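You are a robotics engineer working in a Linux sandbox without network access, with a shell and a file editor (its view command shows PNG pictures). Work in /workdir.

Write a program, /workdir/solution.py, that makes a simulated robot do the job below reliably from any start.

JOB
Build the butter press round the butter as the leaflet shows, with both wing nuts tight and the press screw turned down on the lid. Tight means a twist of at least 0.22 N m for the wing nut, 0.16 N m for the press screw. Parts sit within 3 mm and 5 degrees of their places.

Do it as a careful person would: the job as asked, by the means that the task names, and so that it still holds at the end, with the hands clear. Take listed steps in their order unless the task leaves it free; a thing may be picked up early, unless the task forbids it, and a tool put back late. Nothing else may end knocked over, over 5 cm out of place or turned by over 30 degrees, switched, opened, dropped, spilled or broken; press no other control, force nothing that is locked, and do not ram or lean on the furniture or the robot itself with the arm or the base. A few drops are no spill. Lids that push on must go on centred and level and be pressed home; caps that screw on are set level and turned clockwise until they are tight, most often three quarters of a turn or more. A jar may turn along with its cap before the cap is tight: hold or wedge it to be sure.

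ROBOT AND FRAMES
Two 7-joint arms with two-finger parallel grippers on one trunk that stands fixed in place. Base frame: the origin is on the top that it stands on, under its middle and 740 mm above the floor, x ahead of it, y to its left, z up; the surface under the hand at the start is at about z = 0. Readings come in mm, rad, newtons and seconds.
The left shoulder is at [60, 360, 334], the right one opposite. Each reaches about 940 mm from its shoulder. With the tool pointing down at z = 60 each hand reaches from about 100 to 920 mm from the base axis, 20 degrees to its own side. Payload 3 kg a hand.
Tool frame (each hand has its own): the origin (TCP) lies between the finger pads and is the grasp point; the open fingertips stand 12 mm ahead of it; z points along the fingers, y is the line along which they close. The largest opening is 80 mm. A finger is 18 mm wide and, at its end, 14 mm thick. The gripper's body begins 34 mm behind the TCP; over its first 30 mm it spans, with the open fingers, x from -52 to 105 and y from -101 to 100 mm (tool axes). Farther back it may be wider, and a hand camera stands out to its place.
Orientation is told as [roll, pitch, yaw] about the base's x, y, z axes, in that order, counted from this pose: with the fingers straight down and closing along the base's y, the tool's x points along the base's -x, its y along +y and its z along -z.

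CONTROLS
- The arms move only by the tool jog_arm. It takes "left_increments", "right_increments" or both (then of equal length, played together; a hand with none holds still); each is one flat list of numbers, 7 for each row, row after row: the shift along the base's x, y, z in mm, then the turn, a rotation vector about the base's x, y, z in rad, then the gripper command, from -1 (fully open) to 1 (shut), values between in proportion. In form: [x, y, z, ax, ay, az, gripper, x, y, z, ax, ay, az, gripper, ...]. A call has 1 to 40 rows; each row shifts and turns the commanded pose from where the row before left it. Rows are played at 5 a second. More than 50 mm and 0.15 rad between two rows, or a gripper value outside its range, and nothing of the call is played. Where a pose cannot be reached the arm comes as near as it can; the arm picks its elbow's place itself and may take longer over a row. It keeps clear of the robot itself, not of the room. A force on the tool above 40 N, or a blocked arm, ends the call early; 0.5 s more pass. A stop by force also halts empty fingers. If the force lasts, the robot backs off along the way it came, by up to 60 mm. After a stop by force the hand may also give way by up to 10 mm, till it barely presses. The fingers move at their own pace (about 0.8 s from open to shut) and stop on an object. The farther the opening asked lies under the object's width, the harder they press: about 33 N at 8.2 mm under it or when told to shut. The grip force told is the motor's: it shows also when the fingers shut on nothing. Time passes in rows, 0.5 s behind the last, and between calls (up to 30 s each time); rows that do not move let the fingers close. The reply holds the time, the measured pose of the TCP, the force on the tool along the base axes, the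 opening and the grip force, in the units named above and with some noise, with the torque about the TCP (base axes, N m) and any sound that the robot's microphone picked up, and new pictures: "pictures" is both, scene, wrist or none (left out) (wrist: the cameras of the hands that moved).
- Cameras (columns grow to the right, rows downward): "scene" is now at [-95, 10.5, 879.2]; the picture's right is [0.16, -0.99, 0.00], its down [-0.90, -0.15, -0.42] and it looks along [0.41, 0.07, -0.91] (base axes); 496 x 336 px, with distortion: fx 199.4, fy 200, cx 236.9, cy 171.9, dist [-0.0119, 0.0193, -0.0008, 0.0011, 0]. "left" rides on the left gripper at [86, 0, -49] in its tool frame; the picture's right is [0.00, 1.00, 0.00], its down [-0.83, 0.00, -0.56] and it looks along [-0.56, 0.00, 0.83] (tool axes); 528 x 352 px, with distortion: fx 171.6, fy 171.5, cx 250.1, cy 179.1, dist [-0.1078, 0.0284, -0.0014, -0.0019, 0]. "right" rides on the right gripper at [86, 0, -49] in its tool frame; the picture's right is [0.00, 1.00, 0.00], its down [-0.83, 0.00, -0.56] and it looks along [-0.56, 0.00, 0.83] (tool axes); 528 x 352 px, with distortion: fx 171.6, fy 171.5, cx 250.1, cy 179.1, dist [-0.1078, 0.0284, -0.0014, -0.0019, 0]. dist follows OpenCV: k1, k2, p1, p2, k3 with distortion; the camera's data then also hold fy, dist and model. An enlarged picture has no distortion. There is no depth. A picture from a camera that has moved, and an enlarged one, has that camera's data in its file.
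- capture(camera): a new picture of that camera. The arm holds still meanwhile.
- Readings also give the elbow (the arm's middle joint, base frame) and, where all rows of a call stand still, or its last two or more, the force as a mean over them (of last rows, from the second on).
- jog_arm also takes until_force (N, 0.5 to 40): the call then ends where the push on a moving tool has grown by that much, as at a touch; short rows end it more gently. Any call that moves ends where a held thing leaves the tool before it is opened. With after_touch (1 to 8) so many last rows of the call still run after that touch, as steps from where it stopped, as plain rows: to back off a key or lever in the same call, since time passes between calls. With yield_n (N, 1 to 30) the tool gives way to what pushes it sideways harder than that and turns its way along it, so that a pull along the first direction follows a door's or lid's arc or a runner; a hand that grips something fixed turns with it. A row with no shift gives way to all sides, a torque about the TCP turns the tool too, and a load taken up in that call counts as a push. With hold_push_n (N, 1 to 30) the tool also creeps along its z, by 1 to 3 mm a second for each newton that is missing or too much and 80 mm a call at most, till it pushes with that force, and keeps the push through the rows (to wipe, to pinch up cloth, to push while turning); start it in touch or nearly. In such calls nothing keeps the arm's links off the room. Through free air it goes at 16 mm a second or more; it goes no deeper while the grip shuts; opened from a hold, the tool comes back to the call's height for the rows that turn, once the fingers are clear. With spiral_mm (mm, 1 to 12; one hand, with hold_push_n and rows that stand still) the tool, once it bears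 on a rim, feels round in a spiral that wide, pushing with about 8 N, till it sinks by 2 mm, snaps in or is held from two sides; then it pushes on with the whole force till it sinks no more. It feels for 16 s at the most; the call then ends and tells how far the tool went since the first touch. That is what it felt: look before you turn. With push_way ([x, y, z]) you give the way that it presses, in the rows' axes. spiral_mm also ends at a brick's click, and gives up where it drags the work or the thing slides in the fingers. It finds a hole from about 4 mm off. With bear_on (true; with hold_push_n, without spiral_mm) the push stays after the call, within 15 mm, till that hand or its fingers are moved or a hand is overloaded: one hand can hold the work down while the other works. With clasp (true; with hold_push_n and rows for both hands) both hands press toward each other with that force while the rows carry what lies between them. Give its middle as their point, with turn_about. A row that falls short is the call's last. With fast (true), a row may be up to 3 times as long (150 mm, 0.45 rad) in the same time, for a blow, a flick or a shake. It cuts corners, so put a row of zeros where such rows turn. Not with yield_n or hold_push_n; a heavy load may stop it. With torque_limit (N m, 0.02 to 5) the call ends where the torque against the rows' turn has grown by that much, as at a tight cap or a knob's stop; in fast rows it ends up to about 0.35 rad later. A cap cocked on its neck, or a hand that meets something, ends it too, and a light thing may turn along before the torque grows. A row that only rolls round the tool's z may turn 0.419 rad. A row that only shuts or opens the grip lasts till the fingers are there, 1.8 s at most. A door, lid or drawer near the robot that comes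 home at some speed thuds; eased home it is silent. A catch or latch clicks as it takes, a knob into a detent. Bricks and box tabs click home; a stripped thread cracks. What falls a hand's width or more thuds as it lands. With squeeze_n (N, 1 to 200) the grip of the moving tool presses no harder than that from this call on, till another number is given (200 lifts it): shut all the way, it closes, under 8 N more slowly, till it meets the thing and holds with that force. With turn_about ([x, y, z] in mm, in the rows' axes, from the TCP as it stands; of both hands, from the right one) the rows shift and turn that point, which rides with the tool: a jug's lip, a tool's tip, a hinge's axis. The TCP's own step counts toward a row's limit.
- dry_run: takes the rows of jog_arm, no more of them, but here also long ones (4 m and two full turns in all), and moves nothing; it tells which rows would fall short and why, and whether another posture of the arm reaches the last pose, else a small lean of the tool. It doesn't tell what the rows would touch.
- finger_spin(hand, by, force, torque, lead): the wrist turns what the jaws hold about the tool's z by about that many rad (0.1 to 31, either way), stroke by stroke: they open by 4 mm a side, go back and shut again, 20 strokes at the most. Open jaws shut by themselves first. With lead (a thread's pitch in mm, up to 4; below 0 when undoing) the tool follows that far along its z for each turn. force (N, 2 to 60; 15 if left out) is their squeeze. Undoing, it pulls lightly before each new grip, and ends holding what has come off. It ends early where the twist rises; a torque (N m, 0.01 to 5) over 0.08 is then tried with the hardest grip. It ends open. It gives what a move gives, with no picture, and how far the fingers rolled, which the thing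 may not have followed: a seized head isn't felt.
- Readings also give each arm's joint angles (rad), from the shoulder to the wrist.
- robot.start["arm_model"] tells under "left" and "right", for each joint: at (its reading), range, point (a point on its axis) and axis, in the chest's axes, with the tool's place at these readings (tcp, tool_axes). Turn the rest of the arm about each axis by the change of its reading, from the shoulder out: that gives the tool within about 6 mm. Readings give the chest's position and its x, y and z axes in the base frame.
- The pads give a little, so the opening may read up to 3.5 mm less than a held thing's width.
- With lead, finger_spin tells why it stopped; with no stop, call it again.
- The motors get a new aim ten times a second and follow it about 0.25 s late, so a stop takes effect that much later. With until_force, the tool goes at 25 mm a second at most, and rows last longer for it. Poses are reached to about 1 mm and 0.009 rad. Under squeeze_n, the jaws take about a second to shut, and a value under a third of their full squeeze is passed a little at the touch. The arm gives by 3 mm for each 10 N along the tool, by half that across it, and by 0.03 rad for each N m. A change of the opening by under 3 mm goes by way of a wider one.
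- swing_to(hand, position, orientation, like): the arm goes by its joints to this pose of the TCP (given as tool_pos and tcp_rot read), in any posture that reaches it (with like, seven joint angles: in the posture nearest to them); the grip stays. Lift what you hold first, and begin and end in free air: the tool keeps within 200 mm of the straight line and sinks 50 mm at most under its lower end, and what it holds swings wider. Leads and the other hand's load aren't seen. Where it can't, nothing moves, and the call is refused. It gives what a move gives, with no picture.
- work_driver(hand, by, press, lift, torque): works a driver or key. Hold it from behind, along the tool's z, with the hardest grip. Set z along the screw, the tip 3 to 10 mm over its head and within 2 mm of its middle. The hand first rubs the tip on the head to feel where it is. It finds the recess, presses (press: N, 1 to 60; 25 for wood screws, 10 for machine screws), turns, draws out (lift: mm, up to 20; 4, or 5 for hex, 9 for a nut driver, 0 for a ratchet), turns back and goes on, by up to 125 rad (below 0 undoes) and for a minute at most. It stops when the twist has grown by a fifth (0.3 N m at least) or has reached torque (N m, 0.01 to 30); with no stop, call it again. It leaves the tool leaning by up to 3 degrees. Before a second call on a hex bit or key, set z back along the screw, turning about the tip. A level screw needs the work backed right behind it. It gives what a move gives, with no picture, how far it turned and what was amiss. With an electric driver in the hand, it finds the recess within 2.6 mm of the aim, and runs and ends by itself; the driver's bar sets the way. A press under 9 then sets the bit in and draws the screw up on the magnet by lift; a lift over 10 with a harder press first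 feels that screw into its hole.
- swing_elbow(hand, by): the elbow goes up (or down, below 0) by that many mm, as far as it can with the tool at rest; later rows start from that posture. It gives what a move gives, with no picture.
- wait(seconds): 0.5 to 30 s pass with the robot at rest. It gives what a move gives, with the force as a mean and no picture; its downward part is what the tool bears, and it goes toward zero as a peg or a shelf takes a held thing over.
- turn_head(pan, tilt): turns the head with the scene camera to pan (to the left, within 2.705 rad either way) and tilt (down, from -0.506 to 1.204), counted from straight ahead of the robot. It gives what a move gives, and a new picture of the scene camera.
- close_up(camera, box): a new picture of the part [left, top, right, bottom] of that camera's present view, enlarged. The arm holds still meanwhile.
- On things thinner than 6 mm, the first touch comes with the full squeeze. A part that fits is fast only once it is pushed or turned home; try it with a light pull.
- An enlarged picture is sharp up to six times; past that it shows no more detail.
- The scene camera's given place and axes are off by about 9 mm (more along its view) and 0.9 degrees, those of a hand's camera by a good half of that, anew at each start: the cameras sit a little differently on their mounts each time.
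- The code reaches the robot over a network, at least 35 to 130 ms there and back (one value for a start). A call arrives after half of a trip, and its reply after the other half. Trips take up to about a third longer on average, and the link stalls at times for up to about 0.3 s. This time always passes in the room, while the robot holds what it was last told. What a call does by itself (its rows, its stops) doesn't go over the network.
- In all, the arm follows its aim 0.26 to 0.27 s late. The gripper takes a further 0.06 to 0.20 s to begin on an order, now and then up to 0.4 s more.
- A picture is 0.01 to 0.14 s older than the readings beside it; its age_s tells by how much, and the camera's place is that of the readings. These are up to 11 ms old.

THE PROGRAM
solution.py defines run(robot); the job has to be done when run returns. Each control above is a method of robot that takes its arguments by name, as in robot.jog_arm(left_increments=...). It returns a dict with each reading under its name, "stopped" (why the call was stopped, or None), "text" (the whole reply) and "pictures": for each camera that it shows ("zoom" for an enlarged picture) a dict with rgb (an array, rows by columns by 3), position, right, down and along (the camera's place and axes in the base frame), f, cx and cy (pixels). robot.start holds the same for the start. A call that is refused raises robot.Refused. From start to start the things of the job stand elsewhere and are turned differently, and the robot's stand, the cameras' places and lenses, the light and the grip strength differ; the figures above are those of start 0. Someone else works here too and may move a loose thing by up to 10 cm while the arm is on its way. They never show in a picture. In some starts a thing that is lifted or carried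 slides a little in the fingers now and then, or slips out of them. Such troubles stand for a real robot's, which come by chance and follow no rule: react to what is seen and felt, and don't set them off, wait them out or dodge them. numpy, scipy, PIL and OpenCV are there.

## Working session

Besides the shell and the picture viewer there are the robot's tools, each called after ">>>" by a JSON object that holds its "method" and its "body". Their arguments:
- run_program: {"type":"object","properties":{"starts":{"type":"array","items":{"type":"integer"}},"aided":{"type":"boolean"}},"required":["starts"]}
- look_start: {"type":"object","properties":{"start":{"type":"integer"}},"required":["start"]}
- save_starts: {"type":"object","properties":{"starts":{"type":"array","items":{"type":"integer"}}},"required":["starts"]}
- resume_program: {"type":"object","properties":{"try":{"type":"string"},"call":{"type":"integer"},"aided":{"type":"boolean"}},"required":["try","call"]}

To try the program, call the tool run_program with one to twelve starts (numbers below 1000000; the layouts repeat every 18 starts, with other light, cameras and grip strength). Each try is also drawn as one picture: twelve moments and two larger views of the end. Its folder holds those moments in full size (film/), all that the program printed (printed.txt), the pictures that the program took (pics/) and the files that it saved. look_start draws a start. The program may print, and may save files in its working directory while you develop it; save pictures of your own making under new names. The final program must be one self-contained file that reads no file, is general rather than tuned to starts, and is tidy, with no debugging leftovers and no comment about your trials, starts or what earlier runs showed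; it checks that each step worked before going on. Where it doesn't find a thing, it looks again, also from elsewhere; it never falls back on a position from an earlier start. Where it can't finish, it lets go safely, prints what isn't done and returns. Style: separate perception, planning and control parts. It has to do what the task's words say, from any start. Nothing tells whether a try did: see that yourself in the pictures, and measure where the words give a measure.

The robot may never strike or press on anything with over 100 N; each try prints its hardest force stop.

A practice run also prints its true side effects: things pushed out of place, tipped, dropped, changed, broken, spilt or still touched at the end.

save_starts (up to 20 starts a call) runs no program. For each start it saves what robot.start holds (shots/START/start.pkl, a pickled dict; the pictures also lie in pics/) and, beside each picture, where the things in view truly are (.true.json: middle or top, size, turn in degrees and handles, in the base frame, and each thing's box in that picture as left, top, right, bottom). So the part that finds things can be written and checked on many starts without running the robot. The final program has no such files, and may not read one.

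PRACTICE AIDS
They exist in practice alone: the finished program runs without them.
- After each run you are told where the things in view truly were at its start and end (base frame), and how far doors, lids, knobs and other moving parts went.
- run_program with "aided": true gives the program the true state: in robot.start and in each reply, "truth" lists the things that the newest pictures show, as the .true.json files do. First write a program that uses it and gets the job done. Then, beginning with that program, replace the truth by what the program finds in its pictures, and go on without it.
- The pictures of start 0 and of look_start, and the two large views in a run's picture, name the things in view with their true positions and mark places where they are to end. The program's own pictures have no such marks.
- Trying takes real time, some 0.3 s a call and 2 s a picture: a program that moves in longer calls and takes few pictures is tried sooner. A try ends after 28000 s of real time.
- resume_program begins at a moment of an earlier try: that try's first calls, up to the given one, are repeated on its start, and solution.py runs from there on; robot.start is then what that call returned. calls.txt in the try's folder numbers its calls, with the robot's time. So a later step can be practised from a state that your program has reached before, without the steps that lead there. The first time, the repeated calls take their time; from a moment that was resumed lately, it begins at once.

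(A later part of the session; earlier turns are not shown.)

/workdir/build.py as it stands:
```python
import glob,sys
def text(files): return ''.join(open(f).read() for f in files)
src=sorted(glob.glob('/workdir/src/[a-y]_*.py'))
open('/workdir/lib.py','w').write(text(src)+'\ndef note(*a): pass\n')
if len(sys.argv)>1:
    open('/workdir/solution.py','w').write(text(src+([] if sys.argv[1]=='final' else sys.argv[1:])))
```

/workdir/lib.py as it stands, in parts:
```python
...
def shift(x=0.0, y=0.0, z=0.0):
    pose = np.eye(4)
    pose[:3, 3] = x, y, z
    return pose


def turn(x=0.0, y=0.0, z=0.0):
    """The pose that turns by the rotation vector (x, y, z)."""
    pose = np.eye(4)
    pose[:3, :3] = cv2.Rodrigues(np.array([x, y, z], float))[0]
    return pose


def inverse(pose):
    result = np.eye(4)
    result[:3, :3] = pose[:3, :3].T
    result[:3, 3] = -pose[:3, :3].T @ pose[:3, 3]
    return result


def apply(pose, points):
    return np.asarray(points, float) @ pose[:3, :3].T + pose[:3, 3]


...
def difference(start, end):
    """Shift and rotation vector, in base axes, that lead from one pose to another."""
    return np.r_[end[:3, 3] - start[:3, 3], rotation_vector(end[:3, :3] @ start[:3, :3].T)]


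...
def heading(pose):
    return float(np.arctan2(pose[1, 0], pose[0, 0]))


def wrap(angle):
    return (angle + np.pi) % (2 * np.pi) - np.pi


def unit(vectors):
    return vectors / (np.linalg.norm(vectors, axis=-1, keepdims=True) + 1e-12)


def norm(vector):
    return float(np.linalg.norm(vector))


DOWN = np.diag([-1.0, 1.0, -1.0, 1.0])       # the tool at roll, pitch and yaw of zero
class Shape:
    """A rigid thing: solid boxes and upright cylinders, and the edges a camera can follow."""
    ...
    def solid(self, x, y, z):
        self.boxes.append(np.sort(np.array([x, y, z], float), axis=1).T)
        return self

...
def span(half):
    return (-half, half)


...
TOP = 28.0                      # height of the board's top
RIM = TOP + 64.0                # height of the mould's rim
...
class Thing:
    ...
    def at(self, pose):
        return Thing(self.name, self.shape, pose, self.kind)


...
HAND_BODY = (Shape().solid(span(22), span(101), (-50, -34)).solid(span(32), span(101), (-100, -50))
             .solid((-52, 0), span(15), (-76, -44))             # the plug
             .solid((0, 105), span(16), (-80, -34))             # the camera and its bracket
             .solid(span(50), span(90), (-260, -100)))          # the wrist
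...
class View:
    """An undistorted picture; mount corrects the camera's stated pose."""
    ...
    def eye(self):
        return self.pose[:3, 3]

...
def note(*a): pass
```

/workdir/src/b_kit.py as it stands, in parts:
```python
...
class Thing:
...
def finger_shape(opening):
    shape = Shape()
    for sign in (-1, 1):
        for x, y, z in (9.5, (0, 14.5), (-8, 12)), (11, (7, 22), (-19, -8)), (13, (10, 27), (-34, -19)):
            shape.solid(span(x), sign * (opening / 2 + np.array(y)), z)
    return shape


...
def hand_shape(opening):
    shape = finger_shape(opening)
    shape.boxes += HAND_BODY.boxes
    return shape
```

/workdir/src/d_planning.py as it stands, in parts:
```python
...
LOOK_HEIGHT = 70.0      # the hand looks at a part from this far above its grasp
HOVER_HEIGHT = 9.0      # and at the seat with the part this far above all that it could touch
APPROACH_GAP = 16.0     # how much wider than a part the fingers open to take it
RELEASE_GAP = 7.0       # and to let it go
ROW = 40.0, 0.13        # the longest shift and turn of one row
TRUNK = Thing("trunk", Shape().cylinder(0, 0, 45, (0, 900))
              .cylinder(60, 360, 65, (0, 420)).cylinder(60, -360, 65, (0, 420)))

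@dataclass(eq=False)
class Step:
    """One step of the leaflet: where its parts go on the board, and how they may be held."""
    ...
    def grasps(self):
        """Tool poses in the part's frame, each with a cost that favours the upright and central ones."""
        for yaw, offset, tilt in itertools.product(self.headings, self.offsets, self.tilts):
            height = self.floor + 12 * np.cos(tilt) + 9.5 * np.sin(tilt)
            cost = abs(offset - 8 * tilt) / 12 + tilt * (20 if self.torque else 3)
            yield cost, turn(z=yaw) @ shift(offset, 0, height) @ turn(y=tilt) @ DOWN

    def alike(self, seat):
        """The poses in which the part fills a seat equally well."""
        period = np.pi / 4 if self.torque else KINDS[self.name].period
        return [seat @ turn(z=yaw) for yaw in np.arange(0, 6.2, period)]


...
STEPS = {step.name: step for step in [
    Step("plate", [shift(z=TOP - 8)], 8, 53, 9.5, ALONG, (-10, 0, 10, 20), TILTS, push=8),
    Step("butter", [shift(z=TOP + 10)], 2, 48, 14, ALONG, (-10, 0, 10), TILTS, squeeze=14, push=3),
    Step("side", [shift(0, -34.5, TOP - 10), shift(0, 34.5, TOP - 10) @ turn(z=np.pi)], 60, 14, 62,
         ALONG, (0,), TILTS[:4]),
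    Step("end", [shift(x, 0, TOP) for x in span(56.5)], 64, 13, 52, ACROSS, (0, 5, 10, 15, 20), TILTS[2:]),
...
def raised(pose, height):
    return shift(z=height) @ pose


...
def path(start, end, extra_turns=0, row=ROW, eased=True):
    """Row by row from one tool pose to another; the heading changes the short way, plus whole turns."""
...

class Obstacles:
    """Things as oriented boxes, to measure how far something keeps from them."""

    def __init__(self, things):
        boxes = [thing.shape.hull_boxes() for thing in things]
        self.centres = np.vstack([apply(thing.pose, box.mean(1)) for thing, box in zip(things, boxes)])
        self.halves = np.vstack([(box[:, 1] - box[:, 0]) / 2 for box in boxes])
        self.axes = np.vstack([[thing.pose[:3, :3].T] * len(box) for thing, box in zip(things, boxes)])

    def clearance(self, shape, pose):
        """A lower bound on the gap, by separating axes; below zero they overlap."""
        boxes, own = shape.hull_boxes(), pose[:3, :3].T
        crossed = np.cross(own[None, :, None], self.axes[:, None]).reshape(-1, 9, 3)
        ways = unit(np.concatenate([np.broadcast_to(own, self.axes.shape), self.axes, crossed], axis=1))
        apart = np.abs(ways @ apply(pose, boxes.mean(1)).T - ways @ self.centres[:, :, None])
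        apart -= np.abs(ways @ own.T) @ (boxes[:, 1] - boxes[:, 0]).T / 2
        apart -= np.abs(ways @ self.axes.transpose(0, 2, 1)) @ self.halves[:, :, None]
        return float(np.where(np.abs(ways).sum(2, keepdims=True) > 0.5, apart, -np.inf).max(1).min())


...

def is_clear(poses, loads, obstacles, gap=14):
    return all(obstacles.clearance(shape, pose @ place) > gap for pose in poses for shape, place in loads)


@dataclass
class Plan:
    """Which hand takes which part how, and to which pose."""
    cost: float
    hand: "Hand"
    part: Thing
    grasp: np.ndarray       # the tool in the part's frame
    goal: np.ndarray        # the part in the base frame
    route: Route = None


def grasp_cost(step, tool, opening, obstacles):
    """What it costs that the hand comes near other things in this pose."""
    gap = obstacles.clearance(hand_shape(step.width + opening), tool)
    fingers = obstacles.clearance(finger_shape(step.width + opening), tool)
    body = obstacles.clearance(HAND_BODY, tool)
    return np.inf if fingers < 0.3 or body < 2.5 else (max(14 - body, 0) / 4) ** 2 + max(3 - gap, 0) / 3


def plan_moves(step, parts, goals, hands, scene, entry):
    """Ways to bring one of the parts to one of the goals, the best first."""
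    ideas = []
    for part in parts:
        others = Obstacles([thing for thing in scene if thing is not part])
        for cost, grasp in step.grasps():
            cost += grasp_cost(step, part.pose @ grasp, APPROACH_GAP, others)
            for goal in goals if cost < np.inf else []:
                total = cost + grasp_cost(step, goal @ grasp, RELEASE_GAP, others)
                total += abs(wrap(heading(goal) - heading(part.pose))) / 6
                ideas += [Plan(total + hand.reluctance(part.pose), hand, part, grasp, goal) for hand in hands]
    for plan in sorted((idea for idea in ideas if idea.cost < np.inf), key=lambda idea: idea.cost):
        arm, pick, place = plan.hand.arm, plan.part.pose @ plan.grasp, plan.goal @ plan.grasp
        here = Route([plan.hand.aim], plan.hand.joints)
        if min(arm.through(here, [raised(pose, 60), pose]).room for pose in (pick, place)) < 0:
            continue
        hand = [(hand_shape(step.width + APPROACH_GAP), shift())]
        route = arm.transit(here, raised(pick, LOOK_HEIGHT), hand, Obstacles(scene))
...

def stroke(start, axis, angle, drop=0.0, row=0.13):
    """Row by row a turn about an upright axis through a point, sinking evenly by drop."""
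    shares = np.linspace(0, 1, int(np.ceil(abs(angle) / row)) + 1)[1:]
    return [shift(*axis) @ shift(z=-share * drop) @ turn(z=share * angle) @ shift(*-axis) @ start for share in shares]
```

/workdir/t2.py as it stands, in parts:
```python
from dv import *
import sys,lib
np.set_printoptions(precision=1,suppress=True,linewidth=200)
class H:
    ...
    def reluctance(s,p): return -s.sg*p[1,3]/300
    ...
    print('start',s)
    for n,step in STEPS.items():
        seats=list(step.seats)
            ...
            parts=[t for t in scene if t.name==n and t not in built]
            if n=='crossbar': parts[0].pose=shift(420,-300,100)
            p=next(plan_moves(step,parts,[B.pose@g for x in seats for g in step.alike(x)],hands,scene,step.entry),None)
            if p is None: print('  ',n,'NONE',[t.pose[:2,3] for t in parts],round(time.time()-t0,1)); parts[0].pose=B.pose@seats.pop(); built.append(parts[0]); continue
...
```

```bash
cd /workdir && python - <<'E'
s=open('src/d_planning.py').read()
i=s.index('@dataclass\nclass Route:')
s=s[:i]+'''def is_clear(poses, loads, obstacles, gap=14):
    """loads are the shapes that move with the tool, each with its pose in the tool's frame."""
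    return all(obstacles.clearance(shape, pose @ place) > gap for pose in poses for shape, place in loads)


@dataclass
class Route:
    """Tool poses row by row, the joint angles at their end, and the least room that the joints had."""
    poses: list
    joints: np.ndarray
    room: float = np.inf


class Arm:
    """The kinematics of one arm."""

    ROOM = 0.1          # how far, in rad, planned moves keep from the joints' ends
    STRAIGHT = 0.6      # joint 4 with the arm as good as stretched

    def __init__(self, model, chest):
        self.rest, self.limits = np.array(model["at"]), np.array(model["range"], float)
        self.limits[3, 0] = self.STRAIGHT
        self.points, self.axes = np.array(model["point"]) + chest, unit(np.array(model["axis"]))
        self.tool = shift(*np.add(model["tcp"], chest))
        self.tool[:3, :3] = Rotation.from_matrix(np.transpose(model["tool_axes"])).as_matrix()

    def forward(self, joints):
        """The tool's pose, and its Jacobian."""
        links = np.tile(np.eye(4), (7, 1, 1))
        links[:, :3, :3] = Rotation.from_rotvec(self.axes * (joints - self.rest)[:, None]).as_matrix()
        links[:, :3, 3] = self.points - np.einsum("kij,kj->ki", links[:, :3, :3], self.points)
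        links = np.array(list(itertools.accumulate(links, np.matmul)))
        points = np.einsum("kij,kj->ki", links[:, :3, :3], self.points) + links[:, :3, 3]
        axes = np.einsum("kij,kj->ki", links[:, :3, :3], self.axes)
        pose = links[-1] @ self.tool
        return pose, np.hstack([np.cross(axes, pose[:3, 3] - points), axes]).T

    def follow(self, route, poses):
        """The route carried on through these poses, with the least joint motion."""
        joints, room, weights = route.joints, route.room, np.array([1, 1, 1, 300, 300, 300])
        for target in poses + poses[-1:]:
            pose, jacobian = self.forward(joints)
            jacobian, error = jacobian * weights[:, None], difference(pose, target) * weights
            joints = joints + jacobian.T @ np.linalg.solve(jacobian @ jacobian.T + 25 * np.eye(6), error)
            room = min(room, (np.minimum(joints - self.limits[:, 0], self.limits[:, 1] - joints)
                              * [1, 1, 1, 2, 1, 1, 0.6]).min())
            if room < 0:
                break
        return Route(route.poses + poses, joints, room if norm(error) < 15 else min(room, -1))

    def through(self, route, waypoints, **pace):
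        """The route carried on through waypoints, turning whichever way round the wrist can."""
        for end in waypoints:
            start = route.poses[-1]
            if route.room < 0 or np.allclose(start, end, atol=1e-4):
                continue
            options = [self.follow(route, path(start, end, **pace))]
            wrist = options[0].joints[6] - self.limits[6].mean()
            if abs(wrist) > np.ptp(self.limits[6]) / 2 - 3 * self.ROOM:
                options.append(self.follow(route, path(start, end, -np.sign(wrist * self.axes[6, 2]), **pace)))
            route = max(options, key=lambda option: option.room)
        return route

    def outward(self, pose, radius):
        """The pose moved away from the shoulder till it is at least that far from it."""
        way = (pose[:3, 3] - self.points[0]) * [1, 1, 0]
        return shift(*unit(way) * max(radius - norm(way), 0)) @ pose

    def reaches(self, pose):
        """Whether the tool can come straight down to this pose."""
        above = raised(pose, 120)
        waypoints = self.outward(above, 450), above, pose
        return self.through(Route([self.tool], self.rest), waypoints, row=(70, 0.35), eased=False).room > self.ROOM / 2

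    def transit(self, route, end, loads, obstacles, room=ROOM):
        """The route carried on to a pose: up, across at the lowest clear height, and down. Or None."""
        start, room = route.poses[-1], min(room, route.room)
        lowest = max(start[2, 3], end[2, 3])
        detours = [lambda a, b: [],
                   lambda a, b: [self.outward(a, 400), self.outward(b, 400)],
                   lambda a, b: [shift(400, 0, pose[2, 3]) @ shift(*-pose[:3, 3]) @ pose for pose in (a, b)]]
        for detour in detours:
            for level in np.arange(lowest, max(lowest, 340) + 1, 20):
                over = [raised(pose, level - pose[2, 3]) for pose in (start, end)]
                over[1:1] = detour(*over)
                legs = (path(a, b, row=(50, 0.6), eased=False) for a, b in zip(over, over[1:]))
                if not is_clear(itertools.chain(over[:1], *legs), loads, obstacles):
                    continue
                climb = self.through(route, over[:1])
                across = self.through(climb, over[1:])
                whole = self.through(across, [end])
                if whole.room < room:
                    break
                if is_clear(across.poses[len(climb.poses)::2], loads, obstacles, gap=10):
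                    return whole
        return None


@dataclass
class Plan:
    """Which hand takes which part how, and to which pose."""
    cost: float
    hand: "Hand"
    part: Thing
    grasp: np.ndarray       # the tool in the part's frame
    goal: np.ndarray        # the part in the base frame
    route: Route = None


def crowding(tool, opening, obstacles):
    """What it costs that the hand comes near other things in this pose."""
    fingers, body = obstacles.clearance(finger_shape(opening), tool), obstacles.clearance(HAND_BODY, tool)
    return np.inf if fingers < 0.3 or body < 2.5 else (max(13 - body, 0) / 4) ** 2 + max(1.5 - fingers, 0) / 2


def plan_moves(step, parts, goals, hands, scene, seated=True):
    """Ways to bring one of the parts to one of the goals, the best first."""
    ideas = []
    for part in parts:
        others = Obstacles([thing for thing in scene if thing is not part])
        for cost, grasp in step.grasps():
            cost += crowding(part.pose @ grasp, step.width + APPROACH_GAP, others)
            for goal in goals if cost < np.inf else []:
                total = cost + crowding(goal @ grasp, step.width + RELEASE_GAP, others)
                total += abs(wrap(heading(goal) - heading(part.pose))) / 6
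                ideas += [Plan(total + hand.reluctance(part.pose), hand, part, grasp, goal) for hand in hands]
    known = {}

    def reaches(arm, pose):
        key = arm, pose.tobytes()
        if key not in known:
            known[key] = arm.reaches(pose)
        return known[key]

    for plan in sorted((idea for idea in ideas if idea.cost < np.inf), key=lambda idea: idea.cost):
        arm, pick, place = plan.hand.arm, plan.part.pose @ plan.grasp, plan.goal @ plan.grasp
        if not (reaches(arm, pick) and reaches(arm, place)):
            continue
        hand = [(hand_shape(step.width + APPROACH_GAP), shift())]
        load = hand + [(plan.part.shape, inverse(plan.grasp))]
        others = Obstacles([thing for thing in scene if thing is not plan.part])
        hover = raised(place, seated * step.entry + HOVER_HEIGHT)
        route = arm.transit(Route([plan.hand.aim], plan.hand.joints), raised(pick, LOOK_HEIGHT), hand, Obstacles(scene))
        route = route and arm.transit(arm.through(route, [pick]), hover, load, others)
        route = route and arm.through(route, [place])
        if route and seated and step.torque:
            route = arm.follow(route, stroke(place, plan.goal[:3, 3], -np.pi - 0.2))
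        if route and route.room >= arm.ROOM:
            plan.route = route
            yield plan


def free_spots(part, scene):
    """Poses on the table where the part would stand well clear of all else, the best first."""
    obstacles, spots = Obstacles([thing for thing in scene if thing is not part]), []
    low, high = np.array(WORK_AREA).T
    for x, y, yaw in itertools.product(*(np.arange(*ends, 25) for ends in WORK_AREA), np.arange(4) * np.pi / 4):
        pose = shift(x, y) @ turn(z=yaw)
        corners = apply(pose, part.shape.corners())[:, :2]
        if (corners > low).all() and (corners < high).all():
            gap = obstacles.clearance(part.shape, raised(pose, 1))
            if gap > 14:
                spots.append((norm(pose[:2, 3] - part.pose[:2, 3]) / 15 - min(gap, 45), pose))
    return [pose for _, pose in sorted(spots, key=lambda pair: pair[0])]


def plan_detours(step, part, goals, hands, scene, later=()):
    """Ways to set a part down where a hand can take it on to a goal, also with the later things about."""
    future = [thing for thing in scene if thing is not part] + list(later)
    obstacles = Obstacles(future)
    upright = min(step.grasps(), key=lambda pair: pair[0])[1]
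    givers = [hand for hand in hands if any(hand.arm.reaches(part.pose @ grasp) for _, grasp in step.grasps())]
    takers = [hand for hand in hands if any(hand.arm.reaches(goal @ upright) for goal in goals)]
    for spot in free_spots(part, future) if givers and takers else []:
        if crowding(spot @ upright, step.width + APPROACH_GAP, obstacles) > 0.5:
            continue
        if all(any(hand.arm.reaches(spot @ upright) for hand in group) for group in (givers, takers)):
            moved = part.at(spot)
            if next(plan_moves(step, [moved], goals, takers, future + [moved]), None):
                yield from itertools.islice(plan_moves(step, [part], step.alike(spot), givers, scene, False), 2)


def plan_rake(bar, scene):
    """Where open fingers dip in behind a bar that lies too near something, and where they draw it to."""
    step, others = STEPS[bar.name], Obstacles([thing for thing in scene if thing is not bar])
    frame = bar.pose @ turn(z=-np.pi / 2 * np.sign(bar.pose[0, 1]) + np.pi)     # its x points away from the robot
    frame = frame if frame[0, 0] > 0 else frame @ turn(z=np.pi)
    upright = min(step.grasps(), key=lambda pair: pair[0])[1]
    pulls = [(-distance * frame[:3, 0]) for distance in range(0, 100, 4)]
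    gaps = [min(others.clearance(HAND_BODY, shift(*pull) @ bar.pose @ upright),
                others.clearance(bar.shape, shift(*pull) @ bar.pose) + 4, 14) for pull in pulls]
    pull = pulls[int(np.argmax(gaps))]
    if gaps[0] > 8 or not pull.any():
        return None
    rakes = []
    for lean, along in itertools.product((0, 0.1, 0.17, 0.25), (0, -20, 20)):
        dip = frame @ shift(step.width / 2 + 14 + 4 * lean, along, 22 + 9.5 * lean) @ turn(y=-lean) @ DOWN
        end = shift(*(pull - 4 * frame[:3, 0])) @ dip
        gap = min(others.clearance(hand_shape(70), pose) for pose in (dip, end))
        rakes.append((min(gap, 10) - 5 * lean - abs(along) / 20, dip, end))
    gap, dip, end = max(rakes, key=lambda rake: rake[0])
    note('rake', gap, pull)  # DEBUG
    return dip, end
'''
j=s.index('class Obstacles:')
s=s[:j]+'''def stroke(start, axis, angle, drop=0.0, row=0.13):
    """Row by row a turn about an upright axis through a point, sinking evenly by drop."""
    shares = np.linspace(0, 1, int(np.ceil(abs(angle) / row)) + 1)[1:]
    return [shift(*axis) @ shift(z=-share * drop) @ turn(z=share * angle) @ shift(*-axis) @ start for share in shares]


'''+s[j:]
s=s.replace('''TRUNK = Thing''','''WORK_AREA = (120, 600), (-420, 540)     # where parts may be set down
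MOULD = Shape().solid(span(80), span(50), (TOP, RIM + 20))
TRUNK = Thing''')
s=s.replace('''    frame = bar.pose @ turn(z=-np.pi / 2 * np.sign(bar.pose[0, 1]) + np.pi)     # its x points away from the robot
    frame = frame if frame[0, 0] > 0 else frame @ turn(z=np.pi)
''','''    frame = bar.pose @ turn(z=np.pi / 2 * np.sign(bar.pose[0, 1]))      # its x points away from the robot
''')
open('src/d_planning.py','w').write(s)
s=open('t2.py').read()
s=s.replace("""    for n,step in STEPS.items():""","""    bar=[t for t in scene if t.name=='crossbar'][0]; t0=time.time()
    rk=plan_rake(bar,scene)
    if rk: print('  rake',rk[1][:3,3]-rk[0][:3,3],[hh.arm.reaches(rk[0]) for hh in hands]); d=rk[1][:3,3]-rk[0][:3,3]; bar.pose=shift(*(d-4*unit(d)))@bar.pose
    step=STEPS['crossbar']
    p=next(plan_detours(step,bar,step.alike(B.pose@step.seats[0]),hands,scene,[Thing('m',MOULD,B.pose)]),None)
    print('  park',p and (p.hand.side,p.cost,p.goal[:2,3],heading(p.goal),Obstacles([t for t in scene if t is not bar]).clearance(bar.shape,p.goal)),time.time()-t0); bar.pose=p.goal
    for n,step in STEPS.items():""")
s=s.replace("""            if n=='crossbar': parts[0].pose=shift(420,-300,100)
""","")
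s=s.replace("hands,scene,step.entry),None)","""hands,scene),None)
            if p is None:
                goals=[B.pose@g for x in seats for g in step.alike(x)]
                q=next(plan_detours(step,parts[0],goals,hands,scene),None); print('   RELAY',n,parts[0].pose[:2,3],q and (q.hand.side,q.goal[:2,3]),time.time()-t0)
                if q: parts[0].pose=q.goal; p=next(plan_moves(step,parts,goals,hands,scene),None)""")
s=s.replace("import sys,lib","import sys,lib\nlib.note=lambda *a:print('   ',*a)")
open('t2.py','w').write(s)
E
python build.py; export OMP_NUM_THREADS=1; python t2.py 1 2 3 4 5 6 > tmp/o1 2>&1 & python t2.py 7 8 12 13 16 17 > tmp/o2 2>&1; wait; head -20 tmp/o1;  cat tmp/o1 tmp/o2 | grep -E "start|rake|park|RELAY|NONE|butter|cost [4-9]|cost [1-9][0-9]|Error" | cut -c1-170
```

```text
start 1
    rake 5.528474180509802 [-48.   -0.1  -0. ]
  rake [-52.   -0.2  -0. ] [np.True_, np.True_]
  park ('left', np.float64(-0.24020547151409058), array([445., 155.]), 1.5707963267948966, 21.247859994711888) 2.474834680557251
   plate [327.8 256.1] right cost 2.3 g [10.   0.  22.8] tilt 0.15 body 14.8 11.3 room 0.78 rows 68 t 0.5
   RELAY butter [296.3 458.6] None 111.56443333625793
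   butter NONE [array([296.3, 458.6])] 111.6
   side [420.3 395.7] left cost -0.4 g [ 0.  0. 74.] tilt 0.00 body 34.0 10.5 room 0.37 rows 82 t 1.5
   side [472.3 391.1] left cost -0.2 g [ 0.   0.  76.3] tilt 0.30 body 58.4 14.5 room 0.63 rows 66 t 1.0
   end [ 455.1 -181. ] right cost 2.1 g [  0.  -15.   67.3] tilt 0.60 body 15.7 12.0 room 0.86 rows 47 t 0.8
   end [ 444.3 -122.3] right cost 2.3 g [ 0.  15.  67.3] tilt 0.60 body 16.2 12.0 room 0.95 rows 50 t 0.5
   clamp [ 234.6 -176.9] right cost 2.5 g [  0.  -15.   45.1] tilt 0.60 body 14.5 12.0 room 0.38 rows 47 t 1.1
   RELAY clamp [ 280.6 -141.3] ('left', array([ 245., -195.])) 5.1601362228393555
   clamp [ 245. -195.] left cost 4.0 g [ 0.  15.  45.1] tilt 0.60 body 13.1 12.0 room 0.73 rows 78 t 5.7
   lid [ 347.3 -228.4] left cost 0.8 g [ 0.  0. 28.] tilt 0.00 body 16.4 27.1 room 0.31 rows 89 t 2.4
   crossbar [445. 155.] left cost -0.5 g [ 0.  0. 15.] tilt 0.00 body 12.6 17.0 room 0.56 rows 53 t 0.2
   nut [ 149.1 -193.6] left cost 0.9 g [ 0.   0.  13.5] tilt 0.00 body 21.4 35.5 room 0.50 rows 96 t 1.1
   RELAY nut [ 366.5 -327.2] ('left', array([ 370., -295.])) 10.076533794403076
   nut [ 370. -295.] right cost 2.5 g [ 0.   0.  14.8] tilt 0.15 body 18.6 35.9 room 0.28 rows 109 t 13.9
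   screw [ 464.5 -237.9] right cost -0.8 g [ 0.  0. 65.] tilt 0.00 body 67.0 43.0 room 0.28 rows 97 t 1.7
start 1
    rake 5.528474180509802 [-48.   -0.1  -0. ]
  rake [-52.   -0.2  -0. ] [np.True_, np.True_]
  park ('left', np.float64(-0.24020547151409058), array([445., 155.]), 1.5707963267948966, 21.247859994711888) 2.474834680557251
   RELAY butter [296.3 458.6] None 111.56443333625793
   butter NONE [array([296.3, 458.6])] 111.6
   RELAY clamp [ 280.6 -141.3] ('left', array([ 245., -195.])) 5.1601362228393555
   clamp [ 245. -195.] left cost 4.0 g [ 0.  15.  45.1] tilt 0.60 body 13.1 12.0 room 0.73 rows 78 t 5.7
   RELAY nut [ 366.5 -327.2] ('left', array([ 370., -295.])) 10.076533794403076
start 2
  park ('left', np.float64(-0.2707959193801537), array([445., 105.]), 1.5707963267948966, 46.90862632399639) 2.0492424964904785
   RELAY butter [240.9 462.1] None 1.3857989311218262
   butter NONE [array([240.9, 462.1])] 1.4
   RELAY side [414.5 375.7] None 0.5975322723388672
   side NONE [array([414.5, 375.7])] 0.6
   end [ 495.  -251.8] left cost 4.2 g [  0.  -15.   67.3] tilt 0.60 body 26.9 12.0 room 0.71 rows 89 t 0.6
   clamp [ 185.7 -157.7] right cost 5.1 g [  0.  -25.   44.1] tilt 0.30 body 9.9 7.6 room 0.13 rows 51 t 0.4
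   nut [ 327.2 -359.2] left cost 4.4 g [ 0.   0.  14.8] tilt 0.15 body 41.5 35.9 room 0.20 rows 173 t 12.2
   RELAY nut [ 186.4 -233.9] ('left', array([ 370., -245.])) 14.414121866226196
   nut [ 370. -245.] right cost 8.9 g [ 0.   0.  16.4] tilt 0.45 body 13.5 36.3 room 0.53 rows 110 t 22.5
start 3
    rake 0.7088453608099563 [-56.    0.5   0. ]
  rake [-60.    0.6   0. ] [np.True_, np.True_]
  park None 1.9280884265899658
    print('  park',p and (p.hand.side,p.cost,p.goal[:2,3],heading(p.goal),Obstacles([t for t in scene if t is not bar]).clearance(bar.shape,p.goal)),time.time()-t0); bar.
AttributeError: 'NoneType' object has no attribute 'goal'
start 7
    rake 10.0 [-27.9   2.1   0. ]
  rake [-31.9   2.4   0. ] [np.True_, np.True_]
  park None 5.510266065597534
    print('  park',p and (p.hand.side,p.cost,p.goal[:2,3],heading(p.goal),Obstacles([t for t in scene if t is not bar]).clearance(bar.shape,p.goal)),time.time()-t0); bar.
AttributeError: 'NoneType' object has no attribute 'goal'
```

```bash
cd /workdir && cat > src/e_control.py <<'E'


# ======================================================================================
# Control
# ======================================================================================

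class Trouble(Exception):
    """A step did not go as planned; it may be tried again."""


class Dropped(Trouble):
    """The held part left the fingers."""


class Hand:
    """One arm with its gripper and its camera. aim is the pose that it was last sent to."""

    def __init__(self, robot, side):
        self.robot, self.side, self.sign = robot, side, 1 if side == "left" else -1
        self.arm = Arm(robot.start["arm_model"][side], np.array(robot.start["chest position"]))
        self.read(robot.start)
        self.aim, self.opening = self.pose, 80.0
        self.mount = Thing("camera mount", None)
        self.lens = robot.start["pictures"][side]
        self.camera = inverse(self.pose) @ View(self.lens, self.mount).stated
        self.rest = shift(440, self.sign * 500, 380) @ DOWN

    def read(self, reply):
        self.pose = shift(*reply[f"{self.side}_tool_pos"])
        self.pose[:3, :3] = Rotation.from_euler("xyz", reply[f"{self.side}_tcp_rot"]).as_matrix() @ DOWN[:3, :3]
        self.joints = np.array(reply[f"{self.side}_joint angles"])
        self.width = reply[f"{self.side}_grip_width"]
        self.force = np.array(reply[f"{self.side}_force"])
        self.torque = np.array(reply[f"{self.side}_ft_torque"])

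    def reluctance(self, pose):
        """A small cost that leaves each side of the table to its own hand."""
        return -self.sign * pose[1, 3] / 300

    def here(self):
        return Route([self.aim], self.joints)

    def increments(self, poses):
        rows = [[*difference(a, b), 1 - self.opening / 40] for a, b in zip([self.aim] + poses, poses)]
        return {f"{self.side}_increments": np.ravel(rows).tolist()}

    def can_follow(self, route):
        """Asks the robot whether it could go this way."""
        poses = route.poses[::-int(np.ceil(len(route.poses) / 40))][::-1]
        try:
            text = self.robot.dry_run(**self.increments(poses))["text"]
        except self.robot.Refused:
            return True     # too long to be asked in one piece; each move is still checked as it ends
        note('dry', text[:200] if "every row" not in text else 'ok')  # DEBUG
        return "every row is in reach" in text

    def play(self, poses, **options):
        """Goes through the poses, one a row. Tells why the move was stopped, or None."""
        for first in range(0, len(poses), 40):
            batch = poses[first:first + 40]
            reply = self.robot.jog_arm(**self.increments(batch), **options)
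            self.read(reply)
            self.aim = self.pose if reply["stopped"] else batch[-1]
            self.reply = reply  # DEBUG
            if reply["stopped"]:
                note('stop', reply["stopped"][:90], self.pose[:3, 3], self.force, self.torque)  # DEBUG
                if "left the tool" in reply["stopped"]:
                    raise Dropped("the part slipped out of the fingers")
                return reply["stopped"]
        return None

    def travel(self, poses):
        """A move through free air, which must arrive."""
        if self.play(poses + poses[-1:]):
            raise Trouble("the hand met something on its way")
        error = difference(self.pose, self.aim)
        if norm(error[:3]) > 6 or norm(error[3:]) > 0.05:
            note('short', error, self.joints)  # DEBUG
            self.aim = self.pose
            raise Trouble("the arm fell short")

    def go(self, pose):
        self.travel(path(self.aim, pose))

    def touch(self, pose, force):
        """Goes slowly and straight toward a pose; tells whether it met something on the way."""
        return bool(self.play(path(self.aim, pose, row=(4, 0.05), eased=False), until_force=force))

    def set_opening(self, opening, **options):
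        self.opening = float(np.clip(opening, 0, 80))
        self.play([self.aim], **options)

    def look(self, points):
        """An undistorted close-up that shows the points as large as can be."""
        local = apply(inverse(self.pose @ self.camera), points)
        rays = (local[:, :2] / local[:, 2:].clip(min=1)).clip(-1.6, 1.6)
        square = (rays ** 2).sum(1, keepdims=True).clip(max=2.5)
        k1, k2 = self.lens["dist"][:2]
        pixels = rays * (1 + k1 * square + k2 * square ** 2) * self.lens["f"] + [self.lens["cx"], self.lens["cy"]]
        whole = np.array(self.lens["rgb"].shape[1::-1], float)
        low, high = pixels.min(0).clip(0, whole), pixels.max(0).clip(0, whole)
        size = whole * np.clip(((high - low) / whole).max(), 1 / 6, 1)
        corner = ((low + high - size) / 2).clip(0, whole - size)
        reply = self.robot.close_up(camera=self.side, box=np.r_[corner, corner + size].round().astype(int).tolist())
        fingers = Thing("fingers", finger_shape(self.width + 0.6), self.pose)
        return View(reply["pictures"]["zoom"], self.mount, [fingers])
E
cat > dev_reach.py <<'E'


def note(*a): pass
def run(robot):
    np.set_printoptions(precision=2,suppress=True,linewidth=200)
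    L,R=Hand(robot,'left'),Hand(robot,'right')
    out=open('log.txt','w')
    def go(h,p):
        r=h.arm.through(h.here(),[p])
        try: h.travel(r.poses[1:])
        except Trouble as e: print(e,file=out)
        print(h.side,p[:3,3],'err',difference(h.pose,p),'\n   q',h.joints,'\n   m',r.joints,'room %.2f'%r.room,file=out)
    for h in(L,R): go(h,raised(h.aim,380-h.aim[2,3])); go(h,h.rest)
    for h in (L,R):
      for B,yaw in (((237,472),-117),((241,462),-68),((296,459),-84)):
        for hd in (0,np.pi):
          for t in (0,.3,.45,.6):
            res=[]
            for z in (32,80,130):
                p=shift(*B,z)@turn(z=np.radians(yaw)+hd)@turn(y=t)@DOWN
                a=h.arm.outward(raised(p,30),420)
                r=h.arm.through(h.here(),[raised(a,300-a[2,3]),a,p])
                poses=r.poses[::-int(np.ceil(len(r.poses)/40))][::-1]
                tx=robot.dry_run(**h.increments(poses))['text']
                res.append(('ok' if 'every row' in tx else tx[tx.find('('):tx.find('(')+150].replace('\n',' '),round(float(r.room),2)))
            print(h.side,B,hd>0,t,res,file=out)
    for p in (shift(300,60,250)@turn(z=1.5)@DOWN,shift(200,-200,150)@turn(z=-1.5)@DOWN,shift(300,60,250)@turn(z=-4)@turn(y=.5)@DOWN,shift(300,470,150)@turn(z=-1.5)@turn(y=-.5)@DOWN,shift(300,-60,250)@DOWN,L.rest): go(L,p)
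    for p in (shift(300,60,250)@turn(z=1.5)@DOWN,shift(200,200,150)@turn(z=1.5)@DOWN,shift(300,60,250)@turn(z=4)@turn(y=.5)@DOWN,shift(220,-160,150)@turn(z=1.5)@turn(y=.5)@DOWN,shift(300,60,250)@DOWN,R.rest): go(R,p)
    out.close()
E
python build.py dev_reach.py
```

```text
(no output)
```

>>> {"method": "run_program", "body": {"starts": [0]}}

```text
start 0: the program ran to its end; ended at 83 s after 160 calls; force stops 0; side effects: none; picture: runs/007_start0/film.png
truly, at the start (base frame, mm): press board middle [291.0, 64.0, 79.0], turned -100.0 degrees; pattern plate middle [258.0, 298.0, 9.0], turned -82.0 degrees; butter block middle [237.0, 472.0, 24.0], turned -117.0 degrees; long mould side middle [409.0, 325.0, 45.0], turned -100.0 degrees; short mould end middle [471.0, -159.0, 40.0], turned -86.0 degrees; brass clamp middle [357.0, -133.0, 18.0], turned -82.0 degrees; long mould side middle [460.0, 316.0, 45.0], turned -100.0 degrees; short mould end middle [475.0, -218.0, 40.0], turned -86.0 degrees; brass clamp middle [169.0, -180.0, 18.0], turned -121.0 degrees; pressing lid middle [366.0, -233.0, 17.0], turned -74.0 degrees; crossbar middle [463.0, 74.0, 11.0], turned -81.0 degrees; wing nut middle [272.0, -255.0, 11.0], turned -57.0 degrees; wing nut middle [167.0, -255.0, 11.0], turned -70.0 degrees; press screw middle [479.0, -276.0, 44.0], turned -86.0 degrees; leaflet middle [621.0, 122.0, 133.0], turned -87.0 degrees; holding block middle [475.0, -218.0, 12.0], turned -86.0 degrees
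truly, at the end (base frame, mm): press board middle [291.0, 64.0, 79.0], turned -100.0 degrees; long mould side middle [409.0, 325.0, 45.0], turned -100.0 degrees; short mould end middle [471.0, -159.0, 40.0], turned -86.0 degrees; brass clamp middle [357.0, -133.0, 18.0], turned -82.0 degrees; long mould side middle [460.0, 316.0, 45.0], turned -100.0 degrees; short mould end middle [475.0, -218.0, 40.0], turned -86.0 degrees; brass clamp middle [169.0, -180.0, 18.0], turned -121.0 degrees; pressing lid middle [366.0, -233.0, 17.0], turned -74.0 degrees; crossbar middle [463.0, 74.0, 11.0], turned -81.0 degrees; wing nut middle [272.0, -255.0, 11.0], turned -57.0 degrees; wing nut middle [167.0, -255.0, 11.0], turned -70.0 degrees; press screw middle [479.0, -276.0, 44.0], turned -86.0 degrees; leaflet middle [518.0, -640.0, 133.0], turned -90.0 degrees; oak grip middle [304.0, -580.0, 19.0], turned -90.0 degrees; copper hopper middle [244.0, -475.0, 21.0], turned -90.0 degrees; grooved block middle [435.0, 320.0, 9.0], turned -100.0 degrees
```

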